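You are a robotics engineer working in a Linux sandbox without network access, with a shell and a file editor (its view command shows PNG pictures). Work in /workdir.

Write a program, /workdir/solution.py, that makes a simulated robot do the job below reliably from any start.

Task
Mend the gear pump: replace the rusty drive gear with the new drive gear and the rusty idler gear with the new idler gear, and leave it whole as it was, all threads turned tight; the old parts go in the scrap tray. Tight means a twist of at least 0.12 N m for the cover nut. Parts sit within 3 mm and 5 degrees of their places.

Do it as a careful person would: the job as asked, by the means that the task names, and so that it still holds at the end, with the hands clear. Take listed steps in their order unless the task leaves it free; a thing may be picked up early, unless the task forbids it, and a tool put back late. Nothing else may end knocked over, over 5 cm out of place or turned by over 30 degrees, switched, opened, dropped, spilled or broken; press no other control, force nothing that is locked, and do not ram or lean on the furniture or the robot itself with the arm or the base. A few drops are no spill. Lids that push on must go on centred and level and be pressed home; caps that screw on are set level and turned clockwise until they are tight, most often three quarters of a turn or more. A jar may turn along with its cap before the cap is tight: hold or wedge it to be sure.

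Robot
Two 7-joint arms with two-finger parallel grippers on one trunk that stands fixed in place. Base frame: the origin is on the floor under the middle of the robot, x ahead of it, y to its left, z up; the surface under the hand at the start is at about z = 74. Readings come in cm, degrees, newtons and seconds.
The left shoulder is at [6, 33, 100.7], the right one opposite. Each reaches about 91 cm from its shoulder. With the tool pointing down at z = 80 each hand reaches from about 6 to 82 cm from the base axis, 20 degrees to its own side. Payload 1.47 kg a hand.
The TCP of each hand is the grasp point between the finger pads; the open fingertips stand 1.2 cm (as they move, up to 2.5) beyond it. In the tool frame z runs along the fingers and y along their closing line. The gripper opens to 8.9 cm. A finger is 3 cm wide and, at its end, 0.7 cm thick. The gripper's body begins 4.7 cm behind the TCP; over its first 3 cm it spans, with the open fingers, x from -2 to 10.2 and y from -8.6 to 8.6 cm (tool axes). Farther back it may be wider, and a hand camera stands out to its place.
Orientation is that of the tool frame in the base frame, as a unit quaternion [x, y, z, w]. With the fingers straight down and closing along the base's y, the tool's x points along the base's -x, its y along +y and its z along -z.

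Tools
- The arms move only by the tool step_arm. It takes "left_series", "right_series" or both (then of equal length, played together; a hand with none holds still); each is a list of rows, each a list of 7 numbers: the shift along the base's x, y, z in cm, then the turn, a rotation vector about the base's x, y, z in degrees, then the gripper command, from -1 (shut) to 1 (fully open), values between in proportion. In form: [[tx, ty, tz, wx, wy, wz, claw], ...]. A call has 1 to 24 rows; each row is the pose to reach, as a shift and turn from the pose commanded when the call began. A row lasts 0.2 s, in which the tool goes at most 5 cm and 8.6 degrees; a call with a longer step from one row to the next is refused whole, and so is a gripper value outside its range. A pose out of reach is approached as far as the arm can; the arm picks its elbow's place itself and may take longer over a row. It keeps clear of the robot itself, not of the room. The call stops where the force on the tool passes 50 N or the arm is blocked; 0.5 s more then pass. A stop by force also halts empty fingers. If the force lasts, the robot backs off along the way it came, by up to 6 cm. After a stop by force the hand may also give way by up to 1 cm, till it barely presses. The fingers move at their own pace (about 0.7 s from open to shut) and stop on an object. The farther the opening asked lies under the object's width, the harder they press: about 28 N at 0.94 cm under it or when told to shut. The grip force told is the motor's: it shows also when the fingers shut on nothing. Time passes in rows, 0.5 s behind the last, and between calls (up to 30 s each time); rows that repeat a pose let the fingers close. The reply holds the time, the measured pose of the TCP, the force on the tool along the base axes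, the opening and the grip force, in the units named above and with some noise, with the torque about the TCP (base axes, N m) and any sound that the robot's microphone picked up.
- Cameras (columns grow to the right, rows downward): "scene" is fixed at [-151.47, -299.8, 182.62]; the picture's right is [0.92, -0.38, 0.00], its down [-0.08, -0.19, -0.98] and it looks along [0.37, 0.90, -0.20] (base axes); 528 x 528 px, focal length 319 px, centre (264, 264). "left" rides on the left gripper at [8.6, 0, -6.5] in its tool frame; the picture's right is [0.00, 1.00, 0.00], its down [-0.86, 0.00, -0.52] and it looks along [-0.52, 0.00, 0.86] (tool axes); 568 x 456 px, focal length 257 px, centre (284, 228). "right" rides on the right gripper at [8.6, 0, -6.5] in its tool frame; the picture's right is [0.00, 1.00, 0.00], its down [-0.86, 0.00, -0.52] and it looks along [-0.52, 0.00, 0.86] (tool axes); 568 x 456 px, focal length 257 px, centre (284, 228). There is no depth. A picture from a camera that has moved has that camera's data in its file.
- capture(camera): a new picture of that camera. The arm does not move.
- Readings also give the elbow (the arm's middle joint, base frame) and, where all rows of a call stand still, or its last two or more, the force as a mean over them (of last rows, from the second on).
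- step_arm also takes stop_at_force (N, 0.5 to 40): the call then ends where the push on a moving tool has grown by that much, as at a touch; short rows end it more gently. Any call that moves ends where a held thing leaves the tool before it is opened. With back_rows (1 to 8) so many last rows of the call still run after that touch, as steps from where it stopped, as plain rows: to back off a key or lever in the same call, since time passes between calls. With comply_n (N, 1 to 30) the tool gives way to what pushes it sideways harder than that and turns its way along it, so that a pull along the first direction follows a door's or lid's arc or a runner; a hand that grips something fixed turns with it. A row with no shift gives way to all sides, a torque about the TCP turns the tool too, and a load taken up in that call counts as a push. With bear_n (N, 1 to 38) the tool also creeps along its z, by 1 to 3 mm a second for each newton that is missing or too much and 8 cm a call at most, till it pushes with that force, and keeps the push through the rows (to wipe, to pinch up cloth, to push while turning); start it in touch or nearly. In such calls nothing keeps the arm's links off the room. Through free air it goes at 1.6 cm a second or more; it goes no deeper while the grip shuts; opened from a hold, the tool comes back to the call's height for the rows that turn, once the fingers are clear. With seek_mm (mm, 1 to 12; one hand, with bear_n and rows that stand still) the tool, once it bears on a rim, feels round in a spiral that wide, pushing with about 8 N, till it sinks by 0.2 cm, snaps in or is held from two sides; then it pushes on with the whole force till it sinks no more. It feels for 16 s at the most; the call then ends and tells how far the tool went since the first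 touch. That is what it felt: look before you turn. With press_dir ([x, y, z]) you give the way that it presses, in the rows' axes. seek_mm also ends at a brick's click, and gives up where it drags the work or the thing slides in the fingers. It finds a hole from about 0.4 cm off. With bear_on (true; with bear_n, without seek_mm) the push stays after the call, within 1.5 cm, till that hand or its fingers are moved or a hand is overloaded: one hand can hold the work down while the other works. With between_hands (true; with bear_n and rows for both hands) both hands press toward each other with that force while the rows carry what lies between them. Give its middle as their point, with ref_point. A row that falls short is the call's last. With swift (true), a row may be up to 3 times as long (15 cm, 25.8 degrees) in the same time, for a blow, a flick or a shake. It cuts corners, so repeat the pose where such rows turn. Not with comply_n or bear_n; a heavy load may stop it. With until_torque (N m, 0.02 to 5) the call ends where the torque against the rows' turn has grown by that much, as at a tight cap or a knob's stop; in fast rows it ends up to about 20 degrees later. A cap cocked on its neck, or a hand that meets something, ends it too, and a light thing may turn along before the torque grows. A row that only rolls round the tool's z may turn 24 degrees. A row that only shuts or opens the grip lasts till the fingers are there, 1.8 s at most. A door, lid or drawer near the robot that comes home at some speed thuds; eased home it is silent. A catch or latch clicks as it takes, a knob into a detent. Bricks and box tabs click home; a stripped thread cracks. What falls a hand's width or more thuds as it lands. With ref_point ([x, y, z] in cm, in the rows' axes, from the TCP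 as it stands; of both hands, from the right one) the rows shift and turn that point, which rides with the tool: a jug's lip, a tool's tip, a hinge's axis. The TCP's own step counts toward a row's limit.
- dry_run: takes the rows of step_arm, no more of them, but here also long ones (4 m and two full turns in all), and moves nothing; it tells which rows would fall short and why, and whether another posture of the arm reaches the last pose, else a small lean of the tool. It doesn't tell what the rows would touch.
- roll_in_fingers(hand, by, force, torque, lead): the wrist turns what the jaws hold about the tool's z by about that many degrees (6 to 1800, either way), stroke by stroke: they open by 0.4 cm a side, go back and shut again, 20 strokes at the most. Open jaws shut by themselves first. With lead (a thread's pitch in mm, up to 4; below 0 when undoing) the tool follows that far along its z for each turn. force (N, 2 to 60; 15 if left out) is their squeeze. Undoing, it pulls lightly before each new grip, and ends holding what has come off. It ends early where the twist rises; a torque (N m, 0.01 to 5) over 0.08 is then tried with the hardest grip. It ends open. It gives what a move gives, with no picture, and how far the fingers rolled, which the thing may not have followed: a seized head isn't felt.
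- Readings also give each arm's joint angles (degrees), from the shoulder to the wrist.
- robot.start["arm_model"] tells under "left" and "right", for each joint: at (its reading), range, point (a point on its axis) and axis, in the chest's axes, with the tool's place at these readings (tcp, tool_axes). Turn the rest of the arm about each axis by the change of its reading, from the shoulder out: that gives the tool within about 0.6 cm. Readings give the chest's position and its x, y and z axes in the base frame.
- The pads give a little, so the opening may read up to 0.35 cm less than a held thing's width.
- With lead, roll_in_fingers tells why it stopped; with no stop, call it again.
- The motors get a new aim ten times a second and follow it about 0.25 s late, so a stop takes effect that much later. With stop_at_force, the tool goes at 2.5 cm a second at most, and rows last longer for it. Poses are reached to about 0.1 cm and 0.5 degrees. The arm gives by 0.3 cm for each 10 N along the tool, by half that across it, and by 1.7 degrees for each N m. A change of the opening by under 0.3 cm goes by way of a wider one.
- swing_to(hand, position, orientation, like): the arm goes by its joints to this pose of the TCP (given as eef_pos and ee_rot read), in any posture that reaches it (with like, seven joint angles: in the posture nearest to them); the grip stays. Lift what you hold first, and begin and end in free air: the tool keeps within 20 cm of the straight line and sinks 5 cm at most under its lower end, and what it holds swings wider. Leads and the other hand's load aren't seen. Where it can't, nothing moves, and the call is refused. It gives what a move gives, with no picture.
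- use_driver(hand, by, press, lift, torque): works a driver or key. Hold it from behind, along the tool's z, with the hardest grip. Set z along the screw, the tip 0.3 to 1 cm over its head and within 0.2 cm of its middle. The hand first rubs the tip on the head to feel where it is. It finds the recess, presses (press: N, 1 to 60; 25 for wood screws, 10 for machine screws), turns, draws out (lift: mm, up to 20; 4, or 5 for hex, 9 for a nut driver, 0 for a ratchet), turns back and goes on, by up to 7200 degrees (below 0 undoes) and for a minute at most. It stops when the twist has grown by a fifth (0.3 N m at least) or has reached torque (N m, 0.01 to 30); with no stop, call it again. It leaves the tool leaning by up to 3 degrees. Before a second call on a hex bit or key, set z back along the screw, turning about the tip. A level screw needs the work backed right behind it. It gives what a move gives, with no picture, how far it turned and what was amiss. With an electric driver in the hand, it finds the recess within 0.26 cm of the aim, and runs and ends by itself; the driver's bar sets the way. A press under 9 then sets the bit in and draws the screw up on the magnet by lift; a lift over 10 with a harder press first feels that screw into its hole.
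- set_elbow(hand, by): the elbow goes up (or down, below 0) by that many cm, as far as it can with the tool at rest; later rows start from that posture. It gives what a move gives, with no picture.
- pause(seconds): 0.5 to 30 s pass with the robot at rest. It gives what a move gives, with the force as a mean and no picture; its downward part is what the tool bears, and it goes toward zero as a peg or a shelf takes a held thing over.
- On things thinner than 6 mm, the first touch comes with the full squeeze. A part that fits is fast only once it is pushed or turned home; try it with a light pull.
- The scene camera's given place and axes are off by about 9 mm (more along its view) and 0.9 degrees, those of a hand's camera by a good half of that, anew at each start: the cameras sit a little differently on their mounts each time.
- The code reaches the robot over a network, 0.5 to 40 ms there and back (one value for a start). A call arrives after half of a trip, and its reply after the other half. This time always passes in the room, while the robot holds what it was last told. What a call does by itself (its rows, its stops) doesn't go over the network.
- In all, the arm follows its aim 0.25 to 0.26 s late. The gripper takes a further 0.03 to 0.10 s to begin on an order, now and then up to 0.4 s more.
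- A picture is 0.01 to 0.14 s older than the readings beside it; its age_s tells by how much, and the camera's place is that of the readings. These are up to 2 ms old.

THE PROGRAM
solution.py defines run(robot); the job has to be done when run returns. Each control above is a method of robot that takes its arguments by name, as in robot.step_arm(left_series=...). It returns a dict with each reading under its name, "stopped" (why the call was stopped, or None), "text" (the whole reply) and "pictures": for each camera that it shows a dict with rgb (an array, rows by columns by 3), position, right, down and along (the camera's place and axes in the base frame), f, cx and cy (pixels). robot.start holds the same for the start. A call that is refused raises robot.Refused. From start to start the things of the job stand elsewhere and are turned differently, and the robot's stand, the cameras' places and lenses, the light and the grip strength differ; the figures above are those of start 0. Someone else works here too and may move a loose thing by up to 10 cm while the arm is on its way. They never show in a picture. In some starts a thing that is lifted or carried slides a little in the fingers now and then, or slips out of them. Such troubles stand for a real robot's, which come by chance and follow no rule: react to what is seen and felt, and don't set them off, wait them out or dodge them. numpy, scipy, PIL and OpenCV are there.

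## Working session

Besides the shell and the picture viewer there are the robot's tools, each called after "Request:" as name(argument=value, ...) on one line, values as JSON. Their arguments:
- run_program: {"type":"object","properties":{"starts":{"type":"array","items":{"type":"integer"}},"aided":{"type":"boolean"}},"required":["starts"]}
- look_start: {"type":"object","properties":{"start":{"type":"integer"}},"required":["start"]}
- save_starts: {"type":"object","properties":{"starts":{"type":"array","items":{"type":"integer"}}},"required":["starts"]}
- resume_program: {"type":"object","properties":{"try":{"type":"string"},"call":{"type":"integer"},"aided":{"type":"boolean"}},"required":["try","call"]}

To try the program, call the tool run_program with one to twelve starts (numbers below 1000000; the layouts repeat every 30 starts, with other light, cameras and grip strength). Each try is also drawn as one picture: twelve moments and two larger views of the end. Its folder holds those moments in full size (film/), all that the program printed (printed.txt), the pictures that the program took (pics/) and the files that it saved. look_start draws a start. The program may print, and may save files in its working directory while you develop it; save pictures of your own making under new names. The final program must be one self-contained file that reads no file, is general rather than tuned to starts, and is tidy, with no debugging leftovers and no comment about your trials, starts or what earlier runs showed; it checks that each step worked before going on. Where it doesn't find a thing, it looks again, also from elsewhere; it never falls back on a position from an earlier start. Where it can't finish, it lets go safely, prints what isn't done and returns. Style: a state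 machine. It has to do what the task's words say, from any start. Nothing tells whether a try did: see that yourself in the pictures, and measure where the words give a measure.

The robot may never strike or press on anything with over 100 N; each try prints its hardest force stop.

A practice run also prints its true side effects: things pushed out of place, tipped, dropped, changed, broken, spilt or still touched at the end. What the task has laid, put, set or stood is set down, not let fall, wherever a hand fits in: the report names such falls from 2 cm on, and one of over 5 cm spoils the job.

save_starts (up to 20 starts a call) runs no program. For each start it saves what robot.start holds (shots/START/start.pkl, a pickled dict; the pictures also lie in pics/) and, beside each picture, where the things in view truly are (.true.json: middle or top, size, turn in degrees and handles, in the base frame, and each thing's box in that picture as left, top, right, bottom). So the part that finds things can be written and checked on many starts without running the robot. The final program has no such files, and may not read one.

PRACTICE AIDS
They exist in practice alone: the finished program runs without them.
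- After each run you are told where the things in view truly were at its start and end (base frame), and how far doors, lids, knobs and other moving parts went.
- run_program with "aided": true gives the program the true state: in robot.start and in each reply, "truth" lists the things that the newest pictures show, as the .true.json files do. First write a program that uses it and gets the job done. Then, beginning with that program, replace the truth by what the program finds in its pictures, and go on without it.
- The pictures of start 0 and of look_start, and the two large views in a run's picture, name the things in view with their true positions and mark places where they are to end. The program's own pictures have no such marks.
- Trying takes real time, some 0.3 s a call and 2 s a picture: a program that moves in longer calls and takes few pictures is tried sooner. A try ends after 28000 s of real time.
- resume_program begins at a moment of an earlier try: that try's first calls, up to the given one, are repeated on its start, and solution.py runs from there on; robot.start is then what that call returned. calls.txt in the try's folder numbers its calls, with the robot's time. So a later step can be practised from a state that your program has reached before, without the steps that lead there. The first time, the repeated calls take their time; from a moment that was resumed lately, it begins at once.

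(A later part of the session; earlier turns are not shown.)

```bash
cd /workdir/dev; cat p5_scene.py; cat dbg.py; cat lg.sh; cat xs.py; cat ed.py
```

```text
# ---------------------------------------------------------------- the scene

CRUISE_Z = 13.5
Grip = namedtuple("Grip", "tool pinch width clear cost mounts")


def make_grip(pinch, yaw, lean, width, depth, cost=0.0, mounts=True):
    """A grip in a part's frame: the fingertips reach by depth past the point that they pinch."""
    tool = backed(pose(pinch, rot(Z * yaw) @ rot(Y * lean) @ DOWN), fingertip(width) - depth)
    return Grip(tool, pinch, width, width + 1.5, cost, mounts)


@lru_cache(maxsize=None)
def grips(kind):
    """The ways to hold a part. After one that doesn't let it be mounted, it is set down and gripped anew."""
    if kind in ("plate", "cover"):
        by_top = [make_grip(Z * height + Y * aside, yaw, 0, FLANGE_W, 0, cost + 4 * abs(aside))
                  for yaw in (90, 270) for height, cost in ((0.17, 0.0), (0.45, 4.0)) for aside in (0, -1.3, 1.3)]
        upturned = [make_grip(Z * (COVER_H - 0.2), yaw, 180, FLANGE_W, 0, 0.0, False) for yaw in (90, 270)]
        return by_top + upturned * (kind == "cover")
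    if kind == "nut":
        by_top = [make_grip(Z * (0.35 + np.sin(np.radians(abs(lean)))), yaw, lean, NUT_FLATS, 0, abs(lean) / 8)
                  for yaw in range(0, 360, 60) for lean in range(-30, 31, 15)]
        across = [make_grip(Z * 1.7, yaw, lean, 1.85, 0.45, cost, False)
                  for yaw in range(30, 360, 60) for lean, cost in ((75, 6.0), (-75, 14.0))]
        return by_top + across
    floor = TEETH_H / 2 + (0.5 if kind == "drive" else 0.3)
    heights = {lean: floor + np.abs(compass(lean)) @ (0.8, 1.2, 0) for lean in range(-45, 46, 15)}
    by_top = [make_grip(Z * height, yaw, lean, 2 * SHAFT_R, 0.8, abs(lean) / 20)
              for yaw in range(0, 360, 15) for lean, height in heights.items()]
    across = [make_grip(Z * height, yaw, lean, width, depth, cost + 4 * (lean != 60), False)
              for height, width, depth, cost in ((-0.3, 4.0, 1.2, 1.0), (-2.9, 2 * SHAFT_R, 0.9, 4.0))
              for yaw in range(15, 360, 30) for lean in (60, 75, 90, 105, 120, -75, -90, -105, -120)]
    return by_top + across


END_GRIPS = [Grip(backed(pose((0, -4.2 * end, COVER_H / 2), rot(X * -90 * end) @ rot(Z * roll)), fingertip(COVER_H)),
                  np.array((0, -5.5 * end, COVER_H / 2)), COVER_H, COVER_H + 2.5, 0.0, False)
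             for end in (1, -1) for roll in (0, 180)]


class Part:
    """A loose part. Its pose is in the base frame, or in the tool's frame while a hand holds it.

    It is in one of these: pump, stud (a nut not yet tight), bench (set aside), tray, loose, hand or lost.
    """

    def __init__(self, name, kind, seat, fitted=True):
        self.name, self.kind, self.model, self.seat = name, kind, MODELS[kind], seat
        self.pose, self.where = (seat, "pump") if fitted else (None, "lost")
        self.is_gear, self.is_flat = kind in GEAR_TOP, kind in ("plate", "cover")
        self.is_rusty = self.is_gear and fitted
        self.least_agreement = 0.29 if self.is_gear else 0.35 if self.is_flat else 0.4
        self.missed, self.fumbles, self.dragged = 0, [], np.zeros(3)

    @property
    def middle(self):
        return apply(self.pose, np.zeros(3) if self.is_gear else Z * self.model.solids[0].z1 / 2)

    def fumbled(self, tool):
        """Whether a grip with the tool about here has failed before."""
        return any(np.linalg.norm((tool - old)[:3, 3]) < 1.0 and abs(tool[:3, 1] @ old[:3, 1]) > 0.94
                   for old in self.fumbles)

    def guises(self, place):
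        """The poses that are as good as this one: either end of a nut on its side may become its top."""
        on_side = self.kind == "nut" and abs(place[2, 2]) < 0.7
        return [place, place @ pose(Z * NUT_H, rot(X * 180))] if on_side else [place]

    def spins(self, place):
        """A pose turned about the part's axis in small steps: through a tooth, a face, or a few degrees."""
        step = 5 if self.is_gear else 2 if self.is_flat else 10
        return [spun(place, step * k) for k in (0, 1, -1, 2, -2, 3)]

    def turns(self, tilt):
        """The ways to hold the part with its axis so far from upright, when the tool only pitches and yaws."""
        level = DOWN @ self.pose[:3, :3]
        ways = [swing(level[:, 2], rot(Y * angle) @ Z) @ level for angle in {tilt, -tilt}]
        ways = [way for way in ways if angle_between(way @ self.pose[2, :3], -Z) < LEAN_LIMIT]
        return [rot(Z * yaw) @ way for way in ways for yaw in range(0, 360, 30)]


class Scene:
    """What is known of the bench and the things on it."""
    NEAR = 2.0

    def __init__(self):
        self.level = 74.0
        self.pump, self.fixtures, self.parts, self.bare, self.inland = None, {}, [], None, None

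    def set_pump(self, pump):
        """Lay out the parts of the closed pump, and the two new gears that are yet to be found."""
        self.pump, self.level = pump, pump[2, 3]
        self.nuts = [Part("cover nut", "nut", pump @ pose((0, y, LID_Z))) for y in (STUD_Y, -STUD_Y)]
        self.cover = Part("pump cover", "cover", pump @ pose(Z * (DECK_Z + PLATE_H)))
        self.plate = Part("wear plate", "plate", pump @ pose(Z * DECK_Z))
        seats = {"drive": pump @ pose((0, BORE_Y, DECK_Z - TEETH_H / 2)),
                 "idler": pump @ pose((0, -BORE_Y, DECK_Z - TEETH_H / 2), rot(Z * 15))}
        self.rusty = [Part(f"rusty {kind} gear", kind, seat) for kind, seat in seats.items()]
        self.new = [Part(f"new {kind} gear", kind, seat, fitted=False) for kind, seat in seats.items()]
        self.parts = [*self.nuts, self.cover, self.plate, *self.rusty, *self.new]

    def placed(self, without=None):
        return [p for p in self.parts if p is not without and p.where not in ("hand", "lost")]

    def things(self, without=None):
        """The model and pose of all that stands on the bench."""
        return ([(MODELS["body"], self.pump)] * (self.pump is not None)
                + [(MODELS[name], where) for name, where in self.fixtures.items()]
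                + [(p.model, p.pose) for p in self.placed(without)])

    def gaps(self, shape, tools, without=None):
        """How near a shape comes to the bench and to each thing, over some poses of the tool."""
        points = np.vstack([apply(tool, shape) for tool in tools])
        return np.array([min(points[:, 2].min() - self.level, self.NEAR)]
                        + [model.gap(apply(inv(where), points), self.NEAR) for model, where in self.things(without)])

    def crowding(self, shape, tools):
        """A cost for coming near things; infinite for touching one."""
        gaps = self.gaps(shape, tools)
        return np.inf if gaps.min() < 0.08 else (0.5 / (gaps + 0.25) - 0.5 / (self.NEAR + 0.25)).sum()

    def rise_to_cruise(self, shape, tool):
        """How far the tool has to go up to be over all that stands on the bench, but for the leaflet."""
        return max(0.0, self.level + CRUISE_Z - apply(tool, shape)[:, 2].min())

    def over_pump(self, spot, margin=0.0):
        return bool((np.abs(apply(inv(self.pump), spot)[:2]) < np.add((5.0, 8.5), margin)).all())

    def room_in_tray(self, points):
        """How far the points are inside the tray's walls."""
        return ((6.1, 8.6) - np.abs(apply(inv(self.fixtures["tray"]), points)[:, :2]).max(0)).min()

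    def floors(self, spot, radius):
        """The heights of the level surfaces near a spot, on which a fallen part may lie."""
        heights = [0.0]
        if self.over_pump(spot, radius):
            heights += [1.0, DECK_Z + PLATE_H * (self.plate.where == "pump") + COVER_H * (self.cover.where == "pump")]
        for name, height in (("tray", TRAY_FLOOR), ("rack", 3.5)):
            if MODELS[name].gap(apply(inv(self.fixtures[name]), [spot + Z * 0.2]), radius) < radius / 2:
                heights.append(height)
        return heights

    def could_rest(self, part, place):
        """Whether a small part at this pose would lie on something, and not inside the pump or a fixture."""
        solid = [(MODELS[name], where) for name, where in self.fixtures.items()]
        if part.kind == "nut" and flat_distance(place[:3, 3], part.seat[:3, 3]) > 0.45 or place[2, 3] < self.level + 4:
            solid.append((MODELS["body"], self.pump))
        middle = apply(place, [Z * NUT_H / 2 * (part.kind == "nut")])
        inside = any(model.gap(apply(inv(where), middle), 1.0) < -model.margin for model, where in solid)
        return self.gaps(part.model.corners, [place], part).min() < 0.6 and not inside

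    def move_fixture(self, name, place):
        """Note a new pose of a loose fixture and of what lies in it; returns whether it differs much from the last."""
        old, corners = self.fixtures[name], MODELS[name].corners
        place = self.fixtures[name] = spun(place, 180 * (place[:3, 0] @ old[:3, 0] < 0))
        for part in self.parts:
            if part.where == name:
                part.pose = place @ inv(old) @ part.pose
        return np.abs(apply(place, corners) - apply(old, corners)).max() > 0.8

    def drags(self, part):
        """The best few level shifts that take a part into the open, each with a cost."""
        shape, ways = apply(part.pose, part.model.corners) + Z * 0.2, []
        before = self.gaps(shape, [np.eye(4)], part)
        for toward in range(0, 360, 30):
            gaps = [self.gaps(shape, [pose(far * compass(toward))], part) for far in (1, 2.5, 4, 5.5, 7)]
            pushing = (before.clip(None, 0.3) - np.min(gaps[:4], axis=0)).clip(0).sum()
            end = part.middle + 5 * compass(toward)
            hemmed_in = sum((12 - model.gap(apply(inv(where), [end]), 12)) ** 2 / 30
                            for model, where in self.things(part) if np.ptp(model.corners) > 15)
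            near_edge = max(0.0, 12 - self.inland[tuple(bench_cells(end))])
            back_again = 2 * max(0.0, -compass(toward) @ part.dragged)
            cost = 10 * pushing - np.sum(gaps) / 2 + hemmed_in + near_edge + back_again
            ways.append((cost, 4.5 * compass(toward)))
        return sorted(ways, key=lambda way: way[0])[:6]

    def whereabouts(self, part):
        """What it means for the job that a part has been found in its present pose."""
        off = inv(part.seat) @ part.pose
        if np.hypot(*off[:2, 3]) < 0.45 and off[2, 2] > 0.99 and off[2, 3] < (1.15 if part.kind == "nut" else 0.4):
            return "stud" if part.kind == "nut" else "pump"
        if part.is_gear:
            inside = self.room_in_tray(apply(part.pose, part.model.corners)) > -0.3
            return "tray" if part.is_rusty and inside else "loose"
        upright = part.pose[2, 2] > 0.999 and part.pose[2, 3] < self.level + 0.3
        in_the_open = self.gaps(part.model.corners, [part.pose], part)[1:].min() > 0.95 * self.NEAR
        return "bench" if upright and in_the_open else "loose"

    def seats(self, part):
        """The poses in which a part fits. An idler's teeth have to go between those of the drive gear."""
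        if part.is_flat:
            return [part.seat]
        mesh = -heading(self.new[0].pose[:3, 0]) + heading(self.pump[:3, 0]) if part.kind == "idler" else 0.0
        return [spun(part.seat, mesh + angle) for angle in range(0, 360, 30)]

    def open_bench(self, things):
        """For each cell of the bench grid, how far it is from these things and from all that isn't bare wood."""
        free = (self.bare > 0).astype(np.uint8)
        for model, where in things:
            cv2.fillConvexPoly(free, hull(bench_cells(apply(where, model.corners))[:, ::-1]).astype(np.int32), 0)
        return 0.5 * ndimage.distance_transform_edt(free)

    def free_places(self, part, turn, shoulders):
        """The best few poses with this turn for a part on bare bench, within reach and off the edge, with costs."""
        grid, tall = bench_grid(self.level), [thing for thing in self.things() if np.ptp(thing[0].corners[:, 2]) > 3]
        clear = np.minimum(self.open_bench(tall), 1.5 * self.open_bench(self.things()))
        for gear in self.placed():
            if gear.is_gear and gear.where == "loose":
                berth = 4 if gear.pose[2, 2] > 0.9 else 7
                clear = np.minimum(clear, np.linalg.norm((grid - gear.pose[:3, 3])[..., :2], axis=2) - berth)
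        roomy = clear[::3, ::3] > 2.5
        spots, inland = grid[::3, ::3][roomy], self.inland[::3, ::3][roomy]
        cells = bench_cells(spots[:, None] + part.model.corners @ turn.T)
        room = clear[cells[..., 0], cells[..., 1]].min(1)
        reach = np.array([np.linalg.norm((spots - shoulder)[:, :2], axis=1) for shoulder in shoulders])
        costs = (np.linalg.norm(spots - self.pump[:3, 3], axis=1) / 8 - room.clip(0, 6 if part.is_flat else 7.5)
                 + (reach.max(0) - 55).clip(0) / 3 + (36 - reach.min(0)).clip(0) / 2
                 + (22 - inland).clip(0) / 2)
        return [(costs[k], resting(part.model, turn, spots[k])) for k in np.argsort(costs)
                if room[k] > 2.5 and reach[:, k].max() < 65][:12:4]

    def tray_places(self, gear, turn):
        """The best few poses with this turn for a gear on the tray's floor, each with a cost.

        The first gear leaves room for the second.
        """
        tray, places = self.fixtures["tray"], []
        near = [p for p in self.placed() if flat_distance(p.pose[:3, 3], tray[:3, 3]) < 15]
        floor = np.array([(x, y, TRAY_FLOOR) for x in np.arange(-3, 3.1, 1.5) for y in np.arange(-5.6, 5.7, 1.4)])
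        for spot in apply(tray, floor):
            place = resting(gear.model, turn, spot)
            fallen = np.vstack([apply(p, gear.model.corners) for p in (place, laid_flat(place))])
            walls = self.room_in_tray(fallen)
            if walls > 0.4:
                room = min([walls] + [p.model.gap(apply(inv(p.pose), fallen), 4) - 0.3 for p in near])
                apart = np.linalg.norm(apply(tray, floor)[:, None, :2] - fallen[:, :2], axis=2).min(1)
                left = np.minimum(apart, ((6.1, 8.6) - np.abs(floor[:, :2])).min(1)).max()
                selfish = 3 * max(0.0, 4.2 - left) * all(p.where != "tray" for p in near)
                places.append((1 / max(room, 0.2) + 4 * max(0.0, 0.2 - room) + selfish, place))
        return sorted(places, key=lambda p: p[0])[:2]


def laid_flat(place):
    return pose(place[:3, 3], swing(place[:3, 2], place[:3, 2] * (1, 1, 0)) @ place[:3, :3])

# ---- dev harness
import pickle as _pk, time as _tm, base64 as _b64, zlib as _zl, traceback as _tb, builtins as _bi, resource as _rs
np.set_printoptions(suppress=True,precision=2,linewidth=200)
_T0=_tm.time(); _LOG=open('log.txt','w'); _G={'calls':0,'time':0,'pics':0,'truth':None,'job':None}
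def log(*a): _LOG.write(f"[{_G['calls']:3d} t{_G['time']:6.1f} r{_tm.time()-_T0:4.0f}] "+' '.join(map(str,a))+'\n'); _LOG.flush()
def print(*a): log('PRINT',*a); _bi.print(f"t{_G['time']}",*a)
def pv(P): return f"{P[:3,3]} {rotvec(P).round(1)}"
class _Proxy:
    def __init__(s,r): s._r=r; s.start=r.start; s.Refused=r.Refused
    def __getattr__(s,n):
        f=getattr(s._r,n)
        def g(**k):
            if n=='step_arm' and len(k)==1 and globals().get('SLIP'):
                (key,rows),=k.items(); H=getattr(_G['job'],key[:-7])
                if H.part and _G.get('fresh') and len(rows)>2 and _G.get('state') in('set_aside','scrap','mount'):
                    _G['fresh']=False; rng=_G.setdefault('rng',np.random.default_rng(int(abs(s.start['left_eef_pos'][0])*100)+globals().get('SEED',0)))
                    if rng.random()<SLIP.get(H.part.kind,0) and _G.get('nslip',{}).get(id(H.part),0)<2:
                        _G.setdefault('nslip',{}); _G['nslip'][id(H.part)]=_G['nslip'].get(id(H.part),0)+1
                        at=min(int(rng.integers(0,len(rows))),21); rows=(rows+rows[-1:]*2)[:at+3]
                        rows=[r[:6]+[-1 if i<at else 2*(H.grip.width+1.0)/8.9-1] for i,r in enumerate(rows)]
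                        log('INJECT',H.part.name,'row',at,'of',len(k[key])); f(**{key:rows}); _G['calls']+=2
                        r=f(**{key:[[0,0,0,0,0,0,-1]]*2}); r['stopped']='injected'; _G['time']=r['time']; return r
            try: r=f(**k)
            except s.Refused as e:
                log('REFUSED',n,e); raise
            finally: _G['calls']+=1
            if n=='dry_run':
                if 'every row is in reach' not in r: log('   dry',str(r)[:160])
                return r
            _G['time']=r.get('time',_G['time'])
            if n=='capture':
                _G['truth']=r.get('truth'); return r
            side=k.get('hand') or ('left' if 'left_series' in k else 'right' if 'right_series' in k else None)
            if side:
                o={a:b for a,b in k.items() if 'series' not in a and a not in('hand','like','position','orientation')}
                snd=[f'{a}={b}' for a,b in r.items() if 'sound' in a or 'heard' in a]
                log(f"   {n[:5]} {side[0]} n{len(k.get(side+'_series',[]))}",o or '',np.array(r[side+'_eef_pos']),'F',r.get(side+'_mean force',r[side+'_contact_force']),'T',r[side+'_wrist_torque'],'op',r[side+'_opening'],r[side+'_gripper_force'],'j',np.round(r[side+'_joint angles']).astype(int).tolist(),(r['stopped'] or '').replace('the force on the tool changed by as much as was asked; the commanded pose now','FORCE;')[:150],*snd)
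            if 'seek_mm' in k: log('   TEXT',r['text'][:400].replace('\n',' | '))
            return r
        return g
def _wrap(cls,name,after):
    f=getattr(cls,name)
    def g(s,*a,**k):
        r=f(s,*a,**k); after(s,r,*a,**k); return r
    g.__name__=name; setattr(cls,name,g)
_look=Hand.look
def _look2(s):
    v=_look(s); _G['pics']+=1; v.n=_G['pics']; j=_G['job']
    pic={'rgb':v.rgb,'f':v.focal,'cx':v.centre[0]+.5,'cy':v.centre[1]+.5,'position':v.reported[:3,3],'right':v.reported[:3,0],'down':v.reported[:3,1],'along':v.reported[:3,2]}
    _pk.dump({'pic':pic,'cam':s.side,'opening':v.opening,'truth':_G['truth'],'mount':s.mount.error,'pump':j.scene.pump,'fixtures':dict(j.scene.fixtures),'level':j.scene.level,'parts':[(p.name,p.kind,p.where,p.pose) for p in j.scene.parts]},open(f"v{v.n:03d}.pkl",'wb'))
    log('  LOOK',v.n,s.side,'aim-tool',difference(s.aim,s.tool)); return v
Hand.look=_look2
def _truth(name):
    return ' | '.join(f"{t['centre']} y{t['yaw']} t{t['tilt']}" for t in (_G['truth'] or []) if t['name']==name)
_bf=best_fit
def best_fit(model,views,starts,slack,others=(),held=False):
    t=_tm.time(); r=_bf(model,views,starts,slack,others,held); part=_G['job'].part
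    P=views[0].tool@r[0] if held else r[0]; c=(model.corners[:,2].min()+model.corners[:,2].max())/2
    log('  REFIT',part.name,'held' if held else 'seated' if slack is SEATED else '','score %.2f'%r[1],'change',(r[0]-starts[0])[:3,3],rotvec(r[0]@inv(starts[0])).round(1),'mid',apply(P,[0,0,c]),'y%.1f t%.1f'%(heading(P[:3,0]),angle_between(P[:3,2],Z)),'TRUE',_truth(part.name),'%.1fs'%(_tm.time()-t))
    return r
_wrap(Repair,'load_has_slid',lambda s,r,h: r and log('  SLID'))
_wrap(Repair,'tray_has_moved',lambda s,r,h: log('  TRAY moved',r,pv(s.scene.fixtures['tray']),'TRUE',_truth('scrap tray')))
_wrap(Repair,'examine',lambda s,r,spot,rad,w: log('  EXAMINE',spot,rad,r,[(p.name,p.where) for p in w]))
_wrap(Repair,'reach_for',lambda s,r,part,*a: log('  GRIP',r[0].side,'width',r[1].width,'mounts',r[1].mounts,'lean in part %.0f'%angle_between(r[1].tool[:3,2],-Z),'twist,lean',*np.round([(t:=r[0].twist_and_lean(r[0].aim))[0],np.linalg.norm(t[1])]),'gaps',s.scene.gaps(hand_points(r[1].clear),[part.pose@r[1].tool]).min().round(2)))
_wrap(Repair,'carry_over',lambda s,r,h,pl: log('  PLACE',r[:3,3],'tilt %.0f'%angle_between(r[:3,2],Z),'twist,lean',*np.round([(t:=h.twist_and_lean(h.aim))[0],np.linalg.norm(t[1])]),'cam %.1f'%h.aim[2,0]))
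_wrap(Hand,'take',lambda *a: _G.update(fresh=True))
def _wrapf(name,fmt):
    f=globals()[name]
    def g(*a,**k):
        t=_tm.time(); r=f(*a,**k); log('  '+name.upper(),fmt(r,*a),'%.1fs'%(_tm.time()-t)); return r
    globals()[name]=g
_wrapf('calibrate',lambda r,views,p:f"{pv(r[0])} score {r[1]:.2f} mount {pv(views[0].mount.error)}")
_wrapf('find_fixture',lambda r,name,*a:f"{name} {pv(r[0])} {r[1]:.2f}")
_wrapf('strangers',lambda r,*a:[p[:2].tolist() for p in r])
_wrapf('find_gear',lambda r,*a:f"{r[0]} {r[1][:3,3]} axis {r[1][:3,2]} {r[2]:.2f} TRUE {_truth(_G['job'].part.name if _G['job'].jobs else 'new '+r[0]+' gear')}")
for _n in ('find_flat','find_nut','find_cocked'): _wrapf(_n,lambda r,*a:f"{pv(r[0])} {r[1]:.2f} TRUE {_truth(_G['job'].part.name)}")
_wrapf('colour_fits',lambda r,v,p,*a:f'{p.name} {r}')
_wrapf('find_pump',lambda r,*a:[(p[:2,3].round(1).tolist(),round(s,2)) for p,s in r])
def _dump(j,name):
    sc=j.scene; ix=lambda p: None if p is None else sc.parts.index(p)
    if j.jobs is None: return
    d={'state':name,'pump':sc.pump,'fixtures':sc.fixtures,'bare':np.minimum(sc.bare*10,255).astype(np.uint8),'parts':[{k:v for k,v in vars(p).items() if k!='model'} for p in sc.parts],'jobs':[(ix(p),g) for p,g in j.jobs],'pics':_G['pics'],'calls':_G['calls'],
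       'hands':[{'error':h.mount.error,'aim':h.aim,'asked':h.asked,'part':ix(h.part),'grip':tuple(h.grip) if h.grip else None,'parked':h.parked,'deliveries':h.deliveries} for h in j.hands],'readings':{k:v for k,v in j.left.readings.items() if k not in('pictures','truth','text')}}
    open(f"s{_G['calls']:04d}_{name}.b64",'w').write(_b64.b64encode(_zl.compress(_pk.dumps(d))).decode())
def _restore(robot,blob):
    d=_pk.loads(_zl.decompress(_b64.b64decode(blob))); j=Repair.__new__(Repair); j.robot=robot; j.scene=sc=Scene(); j.views=[]; j.setbacks=0; j.skipped=[]; j.dice=np.random.default_rng(0)
    rd=d['readings']; j.hands=j.left,j.right=[Hand(robot,s,rd) for s in('left','right')]
    sc.set_pump(d['pump']); sc.fixtures=d['fixtures']; sc.bare=np.pad(d['bare']/10,((0,0),(0,len(BENCH_Y)-d['bare'].shape[1]))); sc.inland=inland(sc.bare)
    for p,v in zip(sc.parts,d['parts']):
        vars(p).update({k:x for k,x in v.items() if k in('pose','where','seat','fumbles')})
        if p in sc.new and p.where=='bench': p.where='loose'
    j.jobs=[(sc.parts[i],g) for i,g in d['jobs']]; _G['pics']=d['pics']; _G['calls']=d['calls']
    for h,v in zip(j.hands,d['hands']):
        h.mount.error=v['error']; h.mount.known=True; h.aim=v['aim']; h.asked=v['asked']; h.parked=v['parked']; h.settled=False; h.deliveries=v.get('deliveries',1)
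        h.part=None if v['part'] is None else sc.parts[v['part']]; h.grip=Grip(*v['grip']) if v['grip'] else None
    return j,d['state']
def _state(name):
    f=getattr(Repair,name)
    def g(s):
        _G['state']=name
        if name!='choose':
            log('STATE',name,s.part.name if s.jobs else '','rss',_rs.getrusage(_rs.RUSAGE_SELF).ru_maxrss>>10); _dump(s,name)
            if _tm.time()-_T0>globals().get('LIMIT',4000): log('TIME LIMIT'); return None
            if globals().get('STOP') and STOP(s,name): return None
        try: return f(s)
        except Trouble: raise
        except Exception: log(_tb.format_exc()); raise
    g.__name__=name; setattr(Repair,name,g)
for _n in 'find_pump calibrate survey hunt choose pick_up drag set_aside scrap mount unscrew tighten hand_over let_go recover inspect finish give_up'.split():
    if hasattr(Repair,_n): _state(_n)
def run(robot):
    robot=_Proxy(robot)
    if globals().get('BLOB'):
        def far(b):
            r=_pk.loads(_zl.decompress(_b64.b64decode(b)))['readings']
            return sum(np.linalg.norm(np.subtract(r[s+'_eef_pos'],robot.start[s+'_eef_pos'])) for s in('left','right'))
        j,st=_restore(robot,min(BLOB.split(),key=far))
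    else: j,st=Repair(robot),'find_pump'
    _G['job']=j
    if globals().get('SCRIPT'): return SCRIPT(j)
    j.run(getattr(j,st))
#!/bin/bash
# lg.sh run from_call to_call [width]
awk -v a=$2 -v b=$3 '{s=substr($0,2); n=s+0; if ($0 !~ /^\[/ || (n>=a && n<=b)) print}' /workdir/runs/$1/log.txt | sed -e 's/; the commanded pose is now the measured one//; s/stop_at_force/saf/' | cut -c1-${4:-220}
SLIP={'nut':0.35,'plate':0.4,'cover':0.4,'drive':0.2,'idler':0.2}; SEED=5; LIMIT=5000
def sub(f,a,b):
    s=open(f).read(); assert s.count(a)==1,(f,a,s.count(a)); open(f,'w').write(s.replace(a,b))
def between(f,a,b,new):
    s=open(f).read(); assert s.count(a)==1,(f,a,s.count(a)); i=s.index(a); j=s.index(b,i+len(a)) if b else len(s); open(f,'w').write(s[:i]+new+s[j:])
```

```bash
cd /workdir/dev; ls ../runs | tail -20; ./lg.sh 032_start119 290 345 210 | grep -v dry
```

```text
027_start110
027_start111
027_start112
027_start113
027_start114
027_start115
028_start108
028_start115
029_start108
030_start108
031_start108
032_start116
032_start117
032_start118
032_start119
032_start120
032_start121
032_start122
032_start123
033_start123
[290 t 514.9 r 757]    step_ l n1  [62.65 36.31 80.87] F [-0.9, -0.5, 0.2] T [0.0, 0.0, 0.0] op 7.08 0.0 j [19, 32, -26, 104, 18, 48, 77] 
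[291 t 517.5 r 759]    step_ l n10 {'saf': 6} [62.65 36.11 76.39] F [-0.5, -0.2, 0.0] T [0.0, 0.01, -0.03] op 7.08 0.1 j [18, 37, -23, 104, 20, 43, 76] 
[292 t 518.8 r 761]    step_ l n2  [62.65 36.11 76.42] F [0.12, 0.17, 0.45] T [-0.02, 0.05, 0.02] op 5.62 28.4 j [18, 37, -23, 104, 20, 43, 76] 
[293 t 519.8 r 763]    step_ l n2 {'saf': 15} [62.59 36.22 77.2 ] F [0.2, 0.7, -4.9] T [0.01, 0.01, 0.01] op 5.62 27.8 j [18, 36, -24, 104, 20, 44, 76] 
[293 t 519.8 r 763] STATE mount wear plate rss 342
[294 t 519.8 r 764] INJECT wear plate row 0 of 11
[296 t 524.0 r 768] PRINT In mount: the wear plate slipped out of the fingers
[296 t 524.0 r 768] STATE recover wear plate rss 342
[297 t 525.4 r 769]    step_ l n2  [62.66 36.29 90.06] F [-0.1, -0.1, -0.16] T [0.01, 0.05, -0.01] op 3.23 0.0 j [21, 24, -28, 99, 13, 60, 80] 
[297 t 525.4 r 769] STATE hunt wear plate rss 342
[299 t 527.2 r 771]    step_ l n6  [62.44 35.96 91.18] F [0.1, 0.0, -0.3] T [0.03, 0.01, -0.02] op 8.89 0.0 j [7, 21, -11, 99, 5, 60, -18] 
[301 t 528.2 r 773]   LOOK 42 left aim-tool [ 0.19  0.2  -0.07 -0.01 -0.11 -0.07]
[303 t 530.3 r 774]    step_ l n7  [62.78 36.04 91.21] F [-0.1, -0.7, 0.1] T [0.0, -0.03, 0.01] op 8.89 0.0 j [22, 24, -30, 98, 13, 61, 96] 
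[305 t 531.3 r 776]   LOOK 43 left aim-tool [-0.13  0.15 -0.06 -0.09  0.07 -0.01]
[307 t 534.4 r 779]    step_ l n12  [62.65 36.09 91.07] F [-0.5, 0.9, 0.6] T [-0.02, -0.01, 0.01] op 8.89 0.0 j [-9, 22, 7, 98, -3, 60, -133] 
[309 t 535.4 r 781]   LOOK 44 left aim-tool [-0.01  0.11  0.06  0.    0.   -0.19]
[309 t 535.4 r 784]   FIND_FLAT [62.58 36.35 74.08] [ 0.  -0.   1.7] 0.66 TRUE [62.6, 36.3, 74.4] y-88.0 t0 2.2s
[309 t 535.4 r 784]   COLOUR_FITS wear plate True 0.1s
[309 t 535.4 r 784]   EXAMINE [62.65 36.19 74.15] 4.0 True [('wear plate', 'bench')]
[309 t 535.4 r 784] STATE pick_up wear plate rss 342
[311 t 538.6 r 786]    step_ l n5  [62.52 36.26 81.92] F [0.3, 0.5, 0.3] T [0.02, -0.02, 0.02] op 8.89 0.1 j [-2, 28, -1, 104, 1, 48, -92] 
[311 t 538.6 r 786]   GRIP left width 5.6 mounts True lean in part 0 twist,lean -92.0 0.0 gaps 0.43
[313 t 539.6 r 788]   LOOK 45 left aim-tool [ 0.05  0.08  0.02  0.09  0.08 -0.04]
[313 t 539.6 r 788]   REFIT wear plate  score 0.56 change [ 0.01 -0.   -0.  ] [-0.  -0.   0.1] mid [62.59 36.35 74.47] y1.8 t0.0 TRUE [62.6, 36.3, 74.4] y-88.0 t0 0.1s
[314 t 541.0 r 790]    step_ l n1  [62.47 36.17 80.86] F [-0.3, -0.3, -0.5] T [0.01, 0.01, 0.01] op 7.06 0.0 j [-2, 29, -1, 105, 1, 46, -92] 
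[315 t 543.6 r 793]    step_ l n10 {'saf': 6} [62.68 36.3  76.59] F [0.0, -0.5, 3.0] T [0.04, -0.1, -0.01] op 7.06 0.9 j [-3, 34, -1, 105, 1, 41, -92] 
[316 t 545.1 r 796]    step_ l n2  [62.82 36.37 77.21] F [-1.77, -0.08, 10.02] T [-0.06, 0.06, 0.01] op 0.0 22.1 j [-3, 34, -1, 105, 0, 41, -92] 
[317 t 547.5 r 799]    step_ l n2  [62.82 36.36 77.2 ] F [0.07, 0.03, -0.03] T [0.0, 0.02, 0.01] op 7.08 0.0 j [-3, 33, -1, 105, 0, 41, -92] 
[317 t 547.5 r 799] PRINT In pick_up: the fingers shut to 0.0 cm on the wear plate, not to 5.6
[317 t 547.5 r 799] STATE recover wear plate rss 342
[318 t 548.6 r 800]    step_ l n2  [62.48 36.33 83.46] F [0.3, -0.7, -0.4] T [0.01, 0.01, -0.02] op 7.08 0.1 j [-3, 27, 0, 104, 0, 49, -92] 
[318 t 548.6 r 800] STATE hunt wear plate rss 342
[320 t 550.6 r 802]    step_ l n7  [62.58 36.29 90.92] F [0.3, 0.2, 0.7] T [-0.01, 0.02, -0.05] op 8.86 0.0 j [6, 22, -11, 99, 5, 60, -18] 
[322 t 551.7 r 804]   LOOK 46 left aim-tool [-0.03  0.04  0.2   0.25  0.2   0.09]
[324 t 553.7 r 806]    step_ l n7  [59.26 36.21 90.57] F [-0.1, -0.4, -1.0] T [-0.01, -0.02, -0.02] op 8.86 0.2 j [19, 8, -23, 124, 4, 34, 72] 
[326 t 554.8 r 808]   LOOK 47 left aim-tool [-0.06 -0.05  0.12 -0.37  0.02  0.05]
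[328 t 557.8 r 811]    step_ l n12  [62.73 36.16 91.1 ] F [-1.1, -0.1, 0.9] T [-0.01, 0.01, -0.01] op 8.86 0.0 j [-1, 22, -3, 98, 1, 60, -136] 
[330 t 558.9 r 812]   LOOK 48 left aim-tool [-0.13  0.17  0.04 -0.1  -0.05 -0.03]
[330 t 558.9 r 817]   FIND_FLAT [65.68 34.96 74.08] [0.  0.  2.7] 0.64 TRUE [65.7, 34.9, 74.4] y-87.0 t0 4.3s
[330 t 558.9 r 817]   COLOUR_FITS wear plate True 0.1s
[330 t 558.9 r 817]   EXAMINE [62.59 36.35 74.15] 4.0 True [('wear plate', 'bench')]
[330 t 558.9 r 817] STATE pick_up wear plate rss 342
[332 t 562.4 r 820]    step_ l n5  [65.92 34.95 82.11] F [0.8, -0.6, -0.1] T [0.01, -0.02, -0.02] op 8.86 0.0 j [3, 34, -6, 94, 5, 52, -92] 
[332 t 562.4 r 820]   GRIP left width 5.6 mounts True lean in part 0 twist,lean -89.0 0.0 gaps 0.43
[334 t 563.5 r 822]   LOOK 49 left aim-tool [-0.19  0.03 -0.18  0.1  -0.07 -0.  ]
[334 t 563.5 r 822]   REFIT wear plate  score 0.61 change [ 0.03 -0.01 -0.01] [-0. -0.  0.] mid [65.71 34.95 74.47] y2.7 t0.0 TRUE [65.7, 34.9, 74.4] y-87.0 t0 0.1s
[335 t 564.4 r 823]    step_ l n1  [65.85 34.82 81.15] F [-0.1, 0.1, -0.7] T [0.0, 0.03, 0.0] op 7.08 0.0 j [4, 35, -6, 95, 5, 50, -92] 
[336 t 567.0 r 825]    step_ l n10 {'saf': 6} [65.83 34.86 76.39] F [0.5, 0.1, 0.6] T [0.01, 0.02, 0.0] op 7.08 0.1 j [3, 40, -6, 96, 5, 45, -92] 
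[337 t 568.6 r 828]    step_ l n2  [65.8  34.9  76.35] F [-0.04, -0.26, 0.22] T [-0.17, 0.02, 0.05] op 5.59 28.0 j [3, 40, -6, 96, 5, 45, -92] 
[338 t 569.6 r 830]    step_ l n2 {'saf': 15} [65.78 34.88 77.35] F [-0.3, 0.0, -4.3] T [-0.01, -0.01, 0.01] op 5.59 27.8 j [3, 39, -6, 96, 5, 46, -92] 
[338 t 569.6 r 830] STATE mount wear plate rss 342
[340 t 572.3 r 836]    step_ l n10  [51.06  8.56 89.7 ] F [0.0, 0.4, -3.0] T [0.0, 0.01, -0.02] op 5.59 27.8 j [25, 12, 3, 113, 0, 54, -61] 
[342 t 573.3 r 838]   LOOK 50 left aim-tool [-0.12  0.05  0.18  0.23 -0.    0.04]
[342 t 573.3 r 838]   REFIT wear plate held score 0.54 change [-0.02 -0.05  0.01] [0.  0.3 0. ] mid [51.13  8.6  87.87] y0.1 t0.5 TRUE [51.1, 8.5, 87.8] y-90.0 t0 0.0s
[342 t 573.3 r 838]   PLACE [50.99  8.58 80.65] tilt 0 twist,lean -61.0 0.0 cam 0.0
[343 t 574.8 r 841]    step_ l n4 {'saf': 5} [51.15  8.48 88.17] F [-0.4, -0.5, -3.7] T [0.0, 0.0, 0.0] op 5.59 27.9 j [25, 14, 3, 114, -1, 52, -61] 
[344 t 578.2 r 848]    step_ l n21 {'saf': 4} [51.05  8.43 84.72] F [-0.7, 1.2, -2.8] T [0.03, 0.04, -0.01] op 5.59 27.6 j [25, 17, 3, 117, -1, 46, -61] stopped in row 14 (left hand): FORCE; lies on the row's l
[345 t 597.0 r 895]    step_ l n2 {'bear_n': 6, 'seek_mm': 4, 'press_dir': [0, 0, -1]} [50.99  8.4  82.73] F [-0.32, 0.36, 1.72] T [0.11, 0.15, -0.57] op 5.59 28.3 j [24, 19, 5, 118, -2, 44, -59] 
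[345 t 597.0 r 895]    TEXT time: 597.0 | left_eef_pos: [50.99, 8.4, 82.73] | left_ee_rot: [0.712, -0.702, 0.001, 0.0] | left_contact_force: [2.0, 0.7, 1.3] | left_mean force: [-0.32, 0.36, 1.72] | left_wrist_t
```

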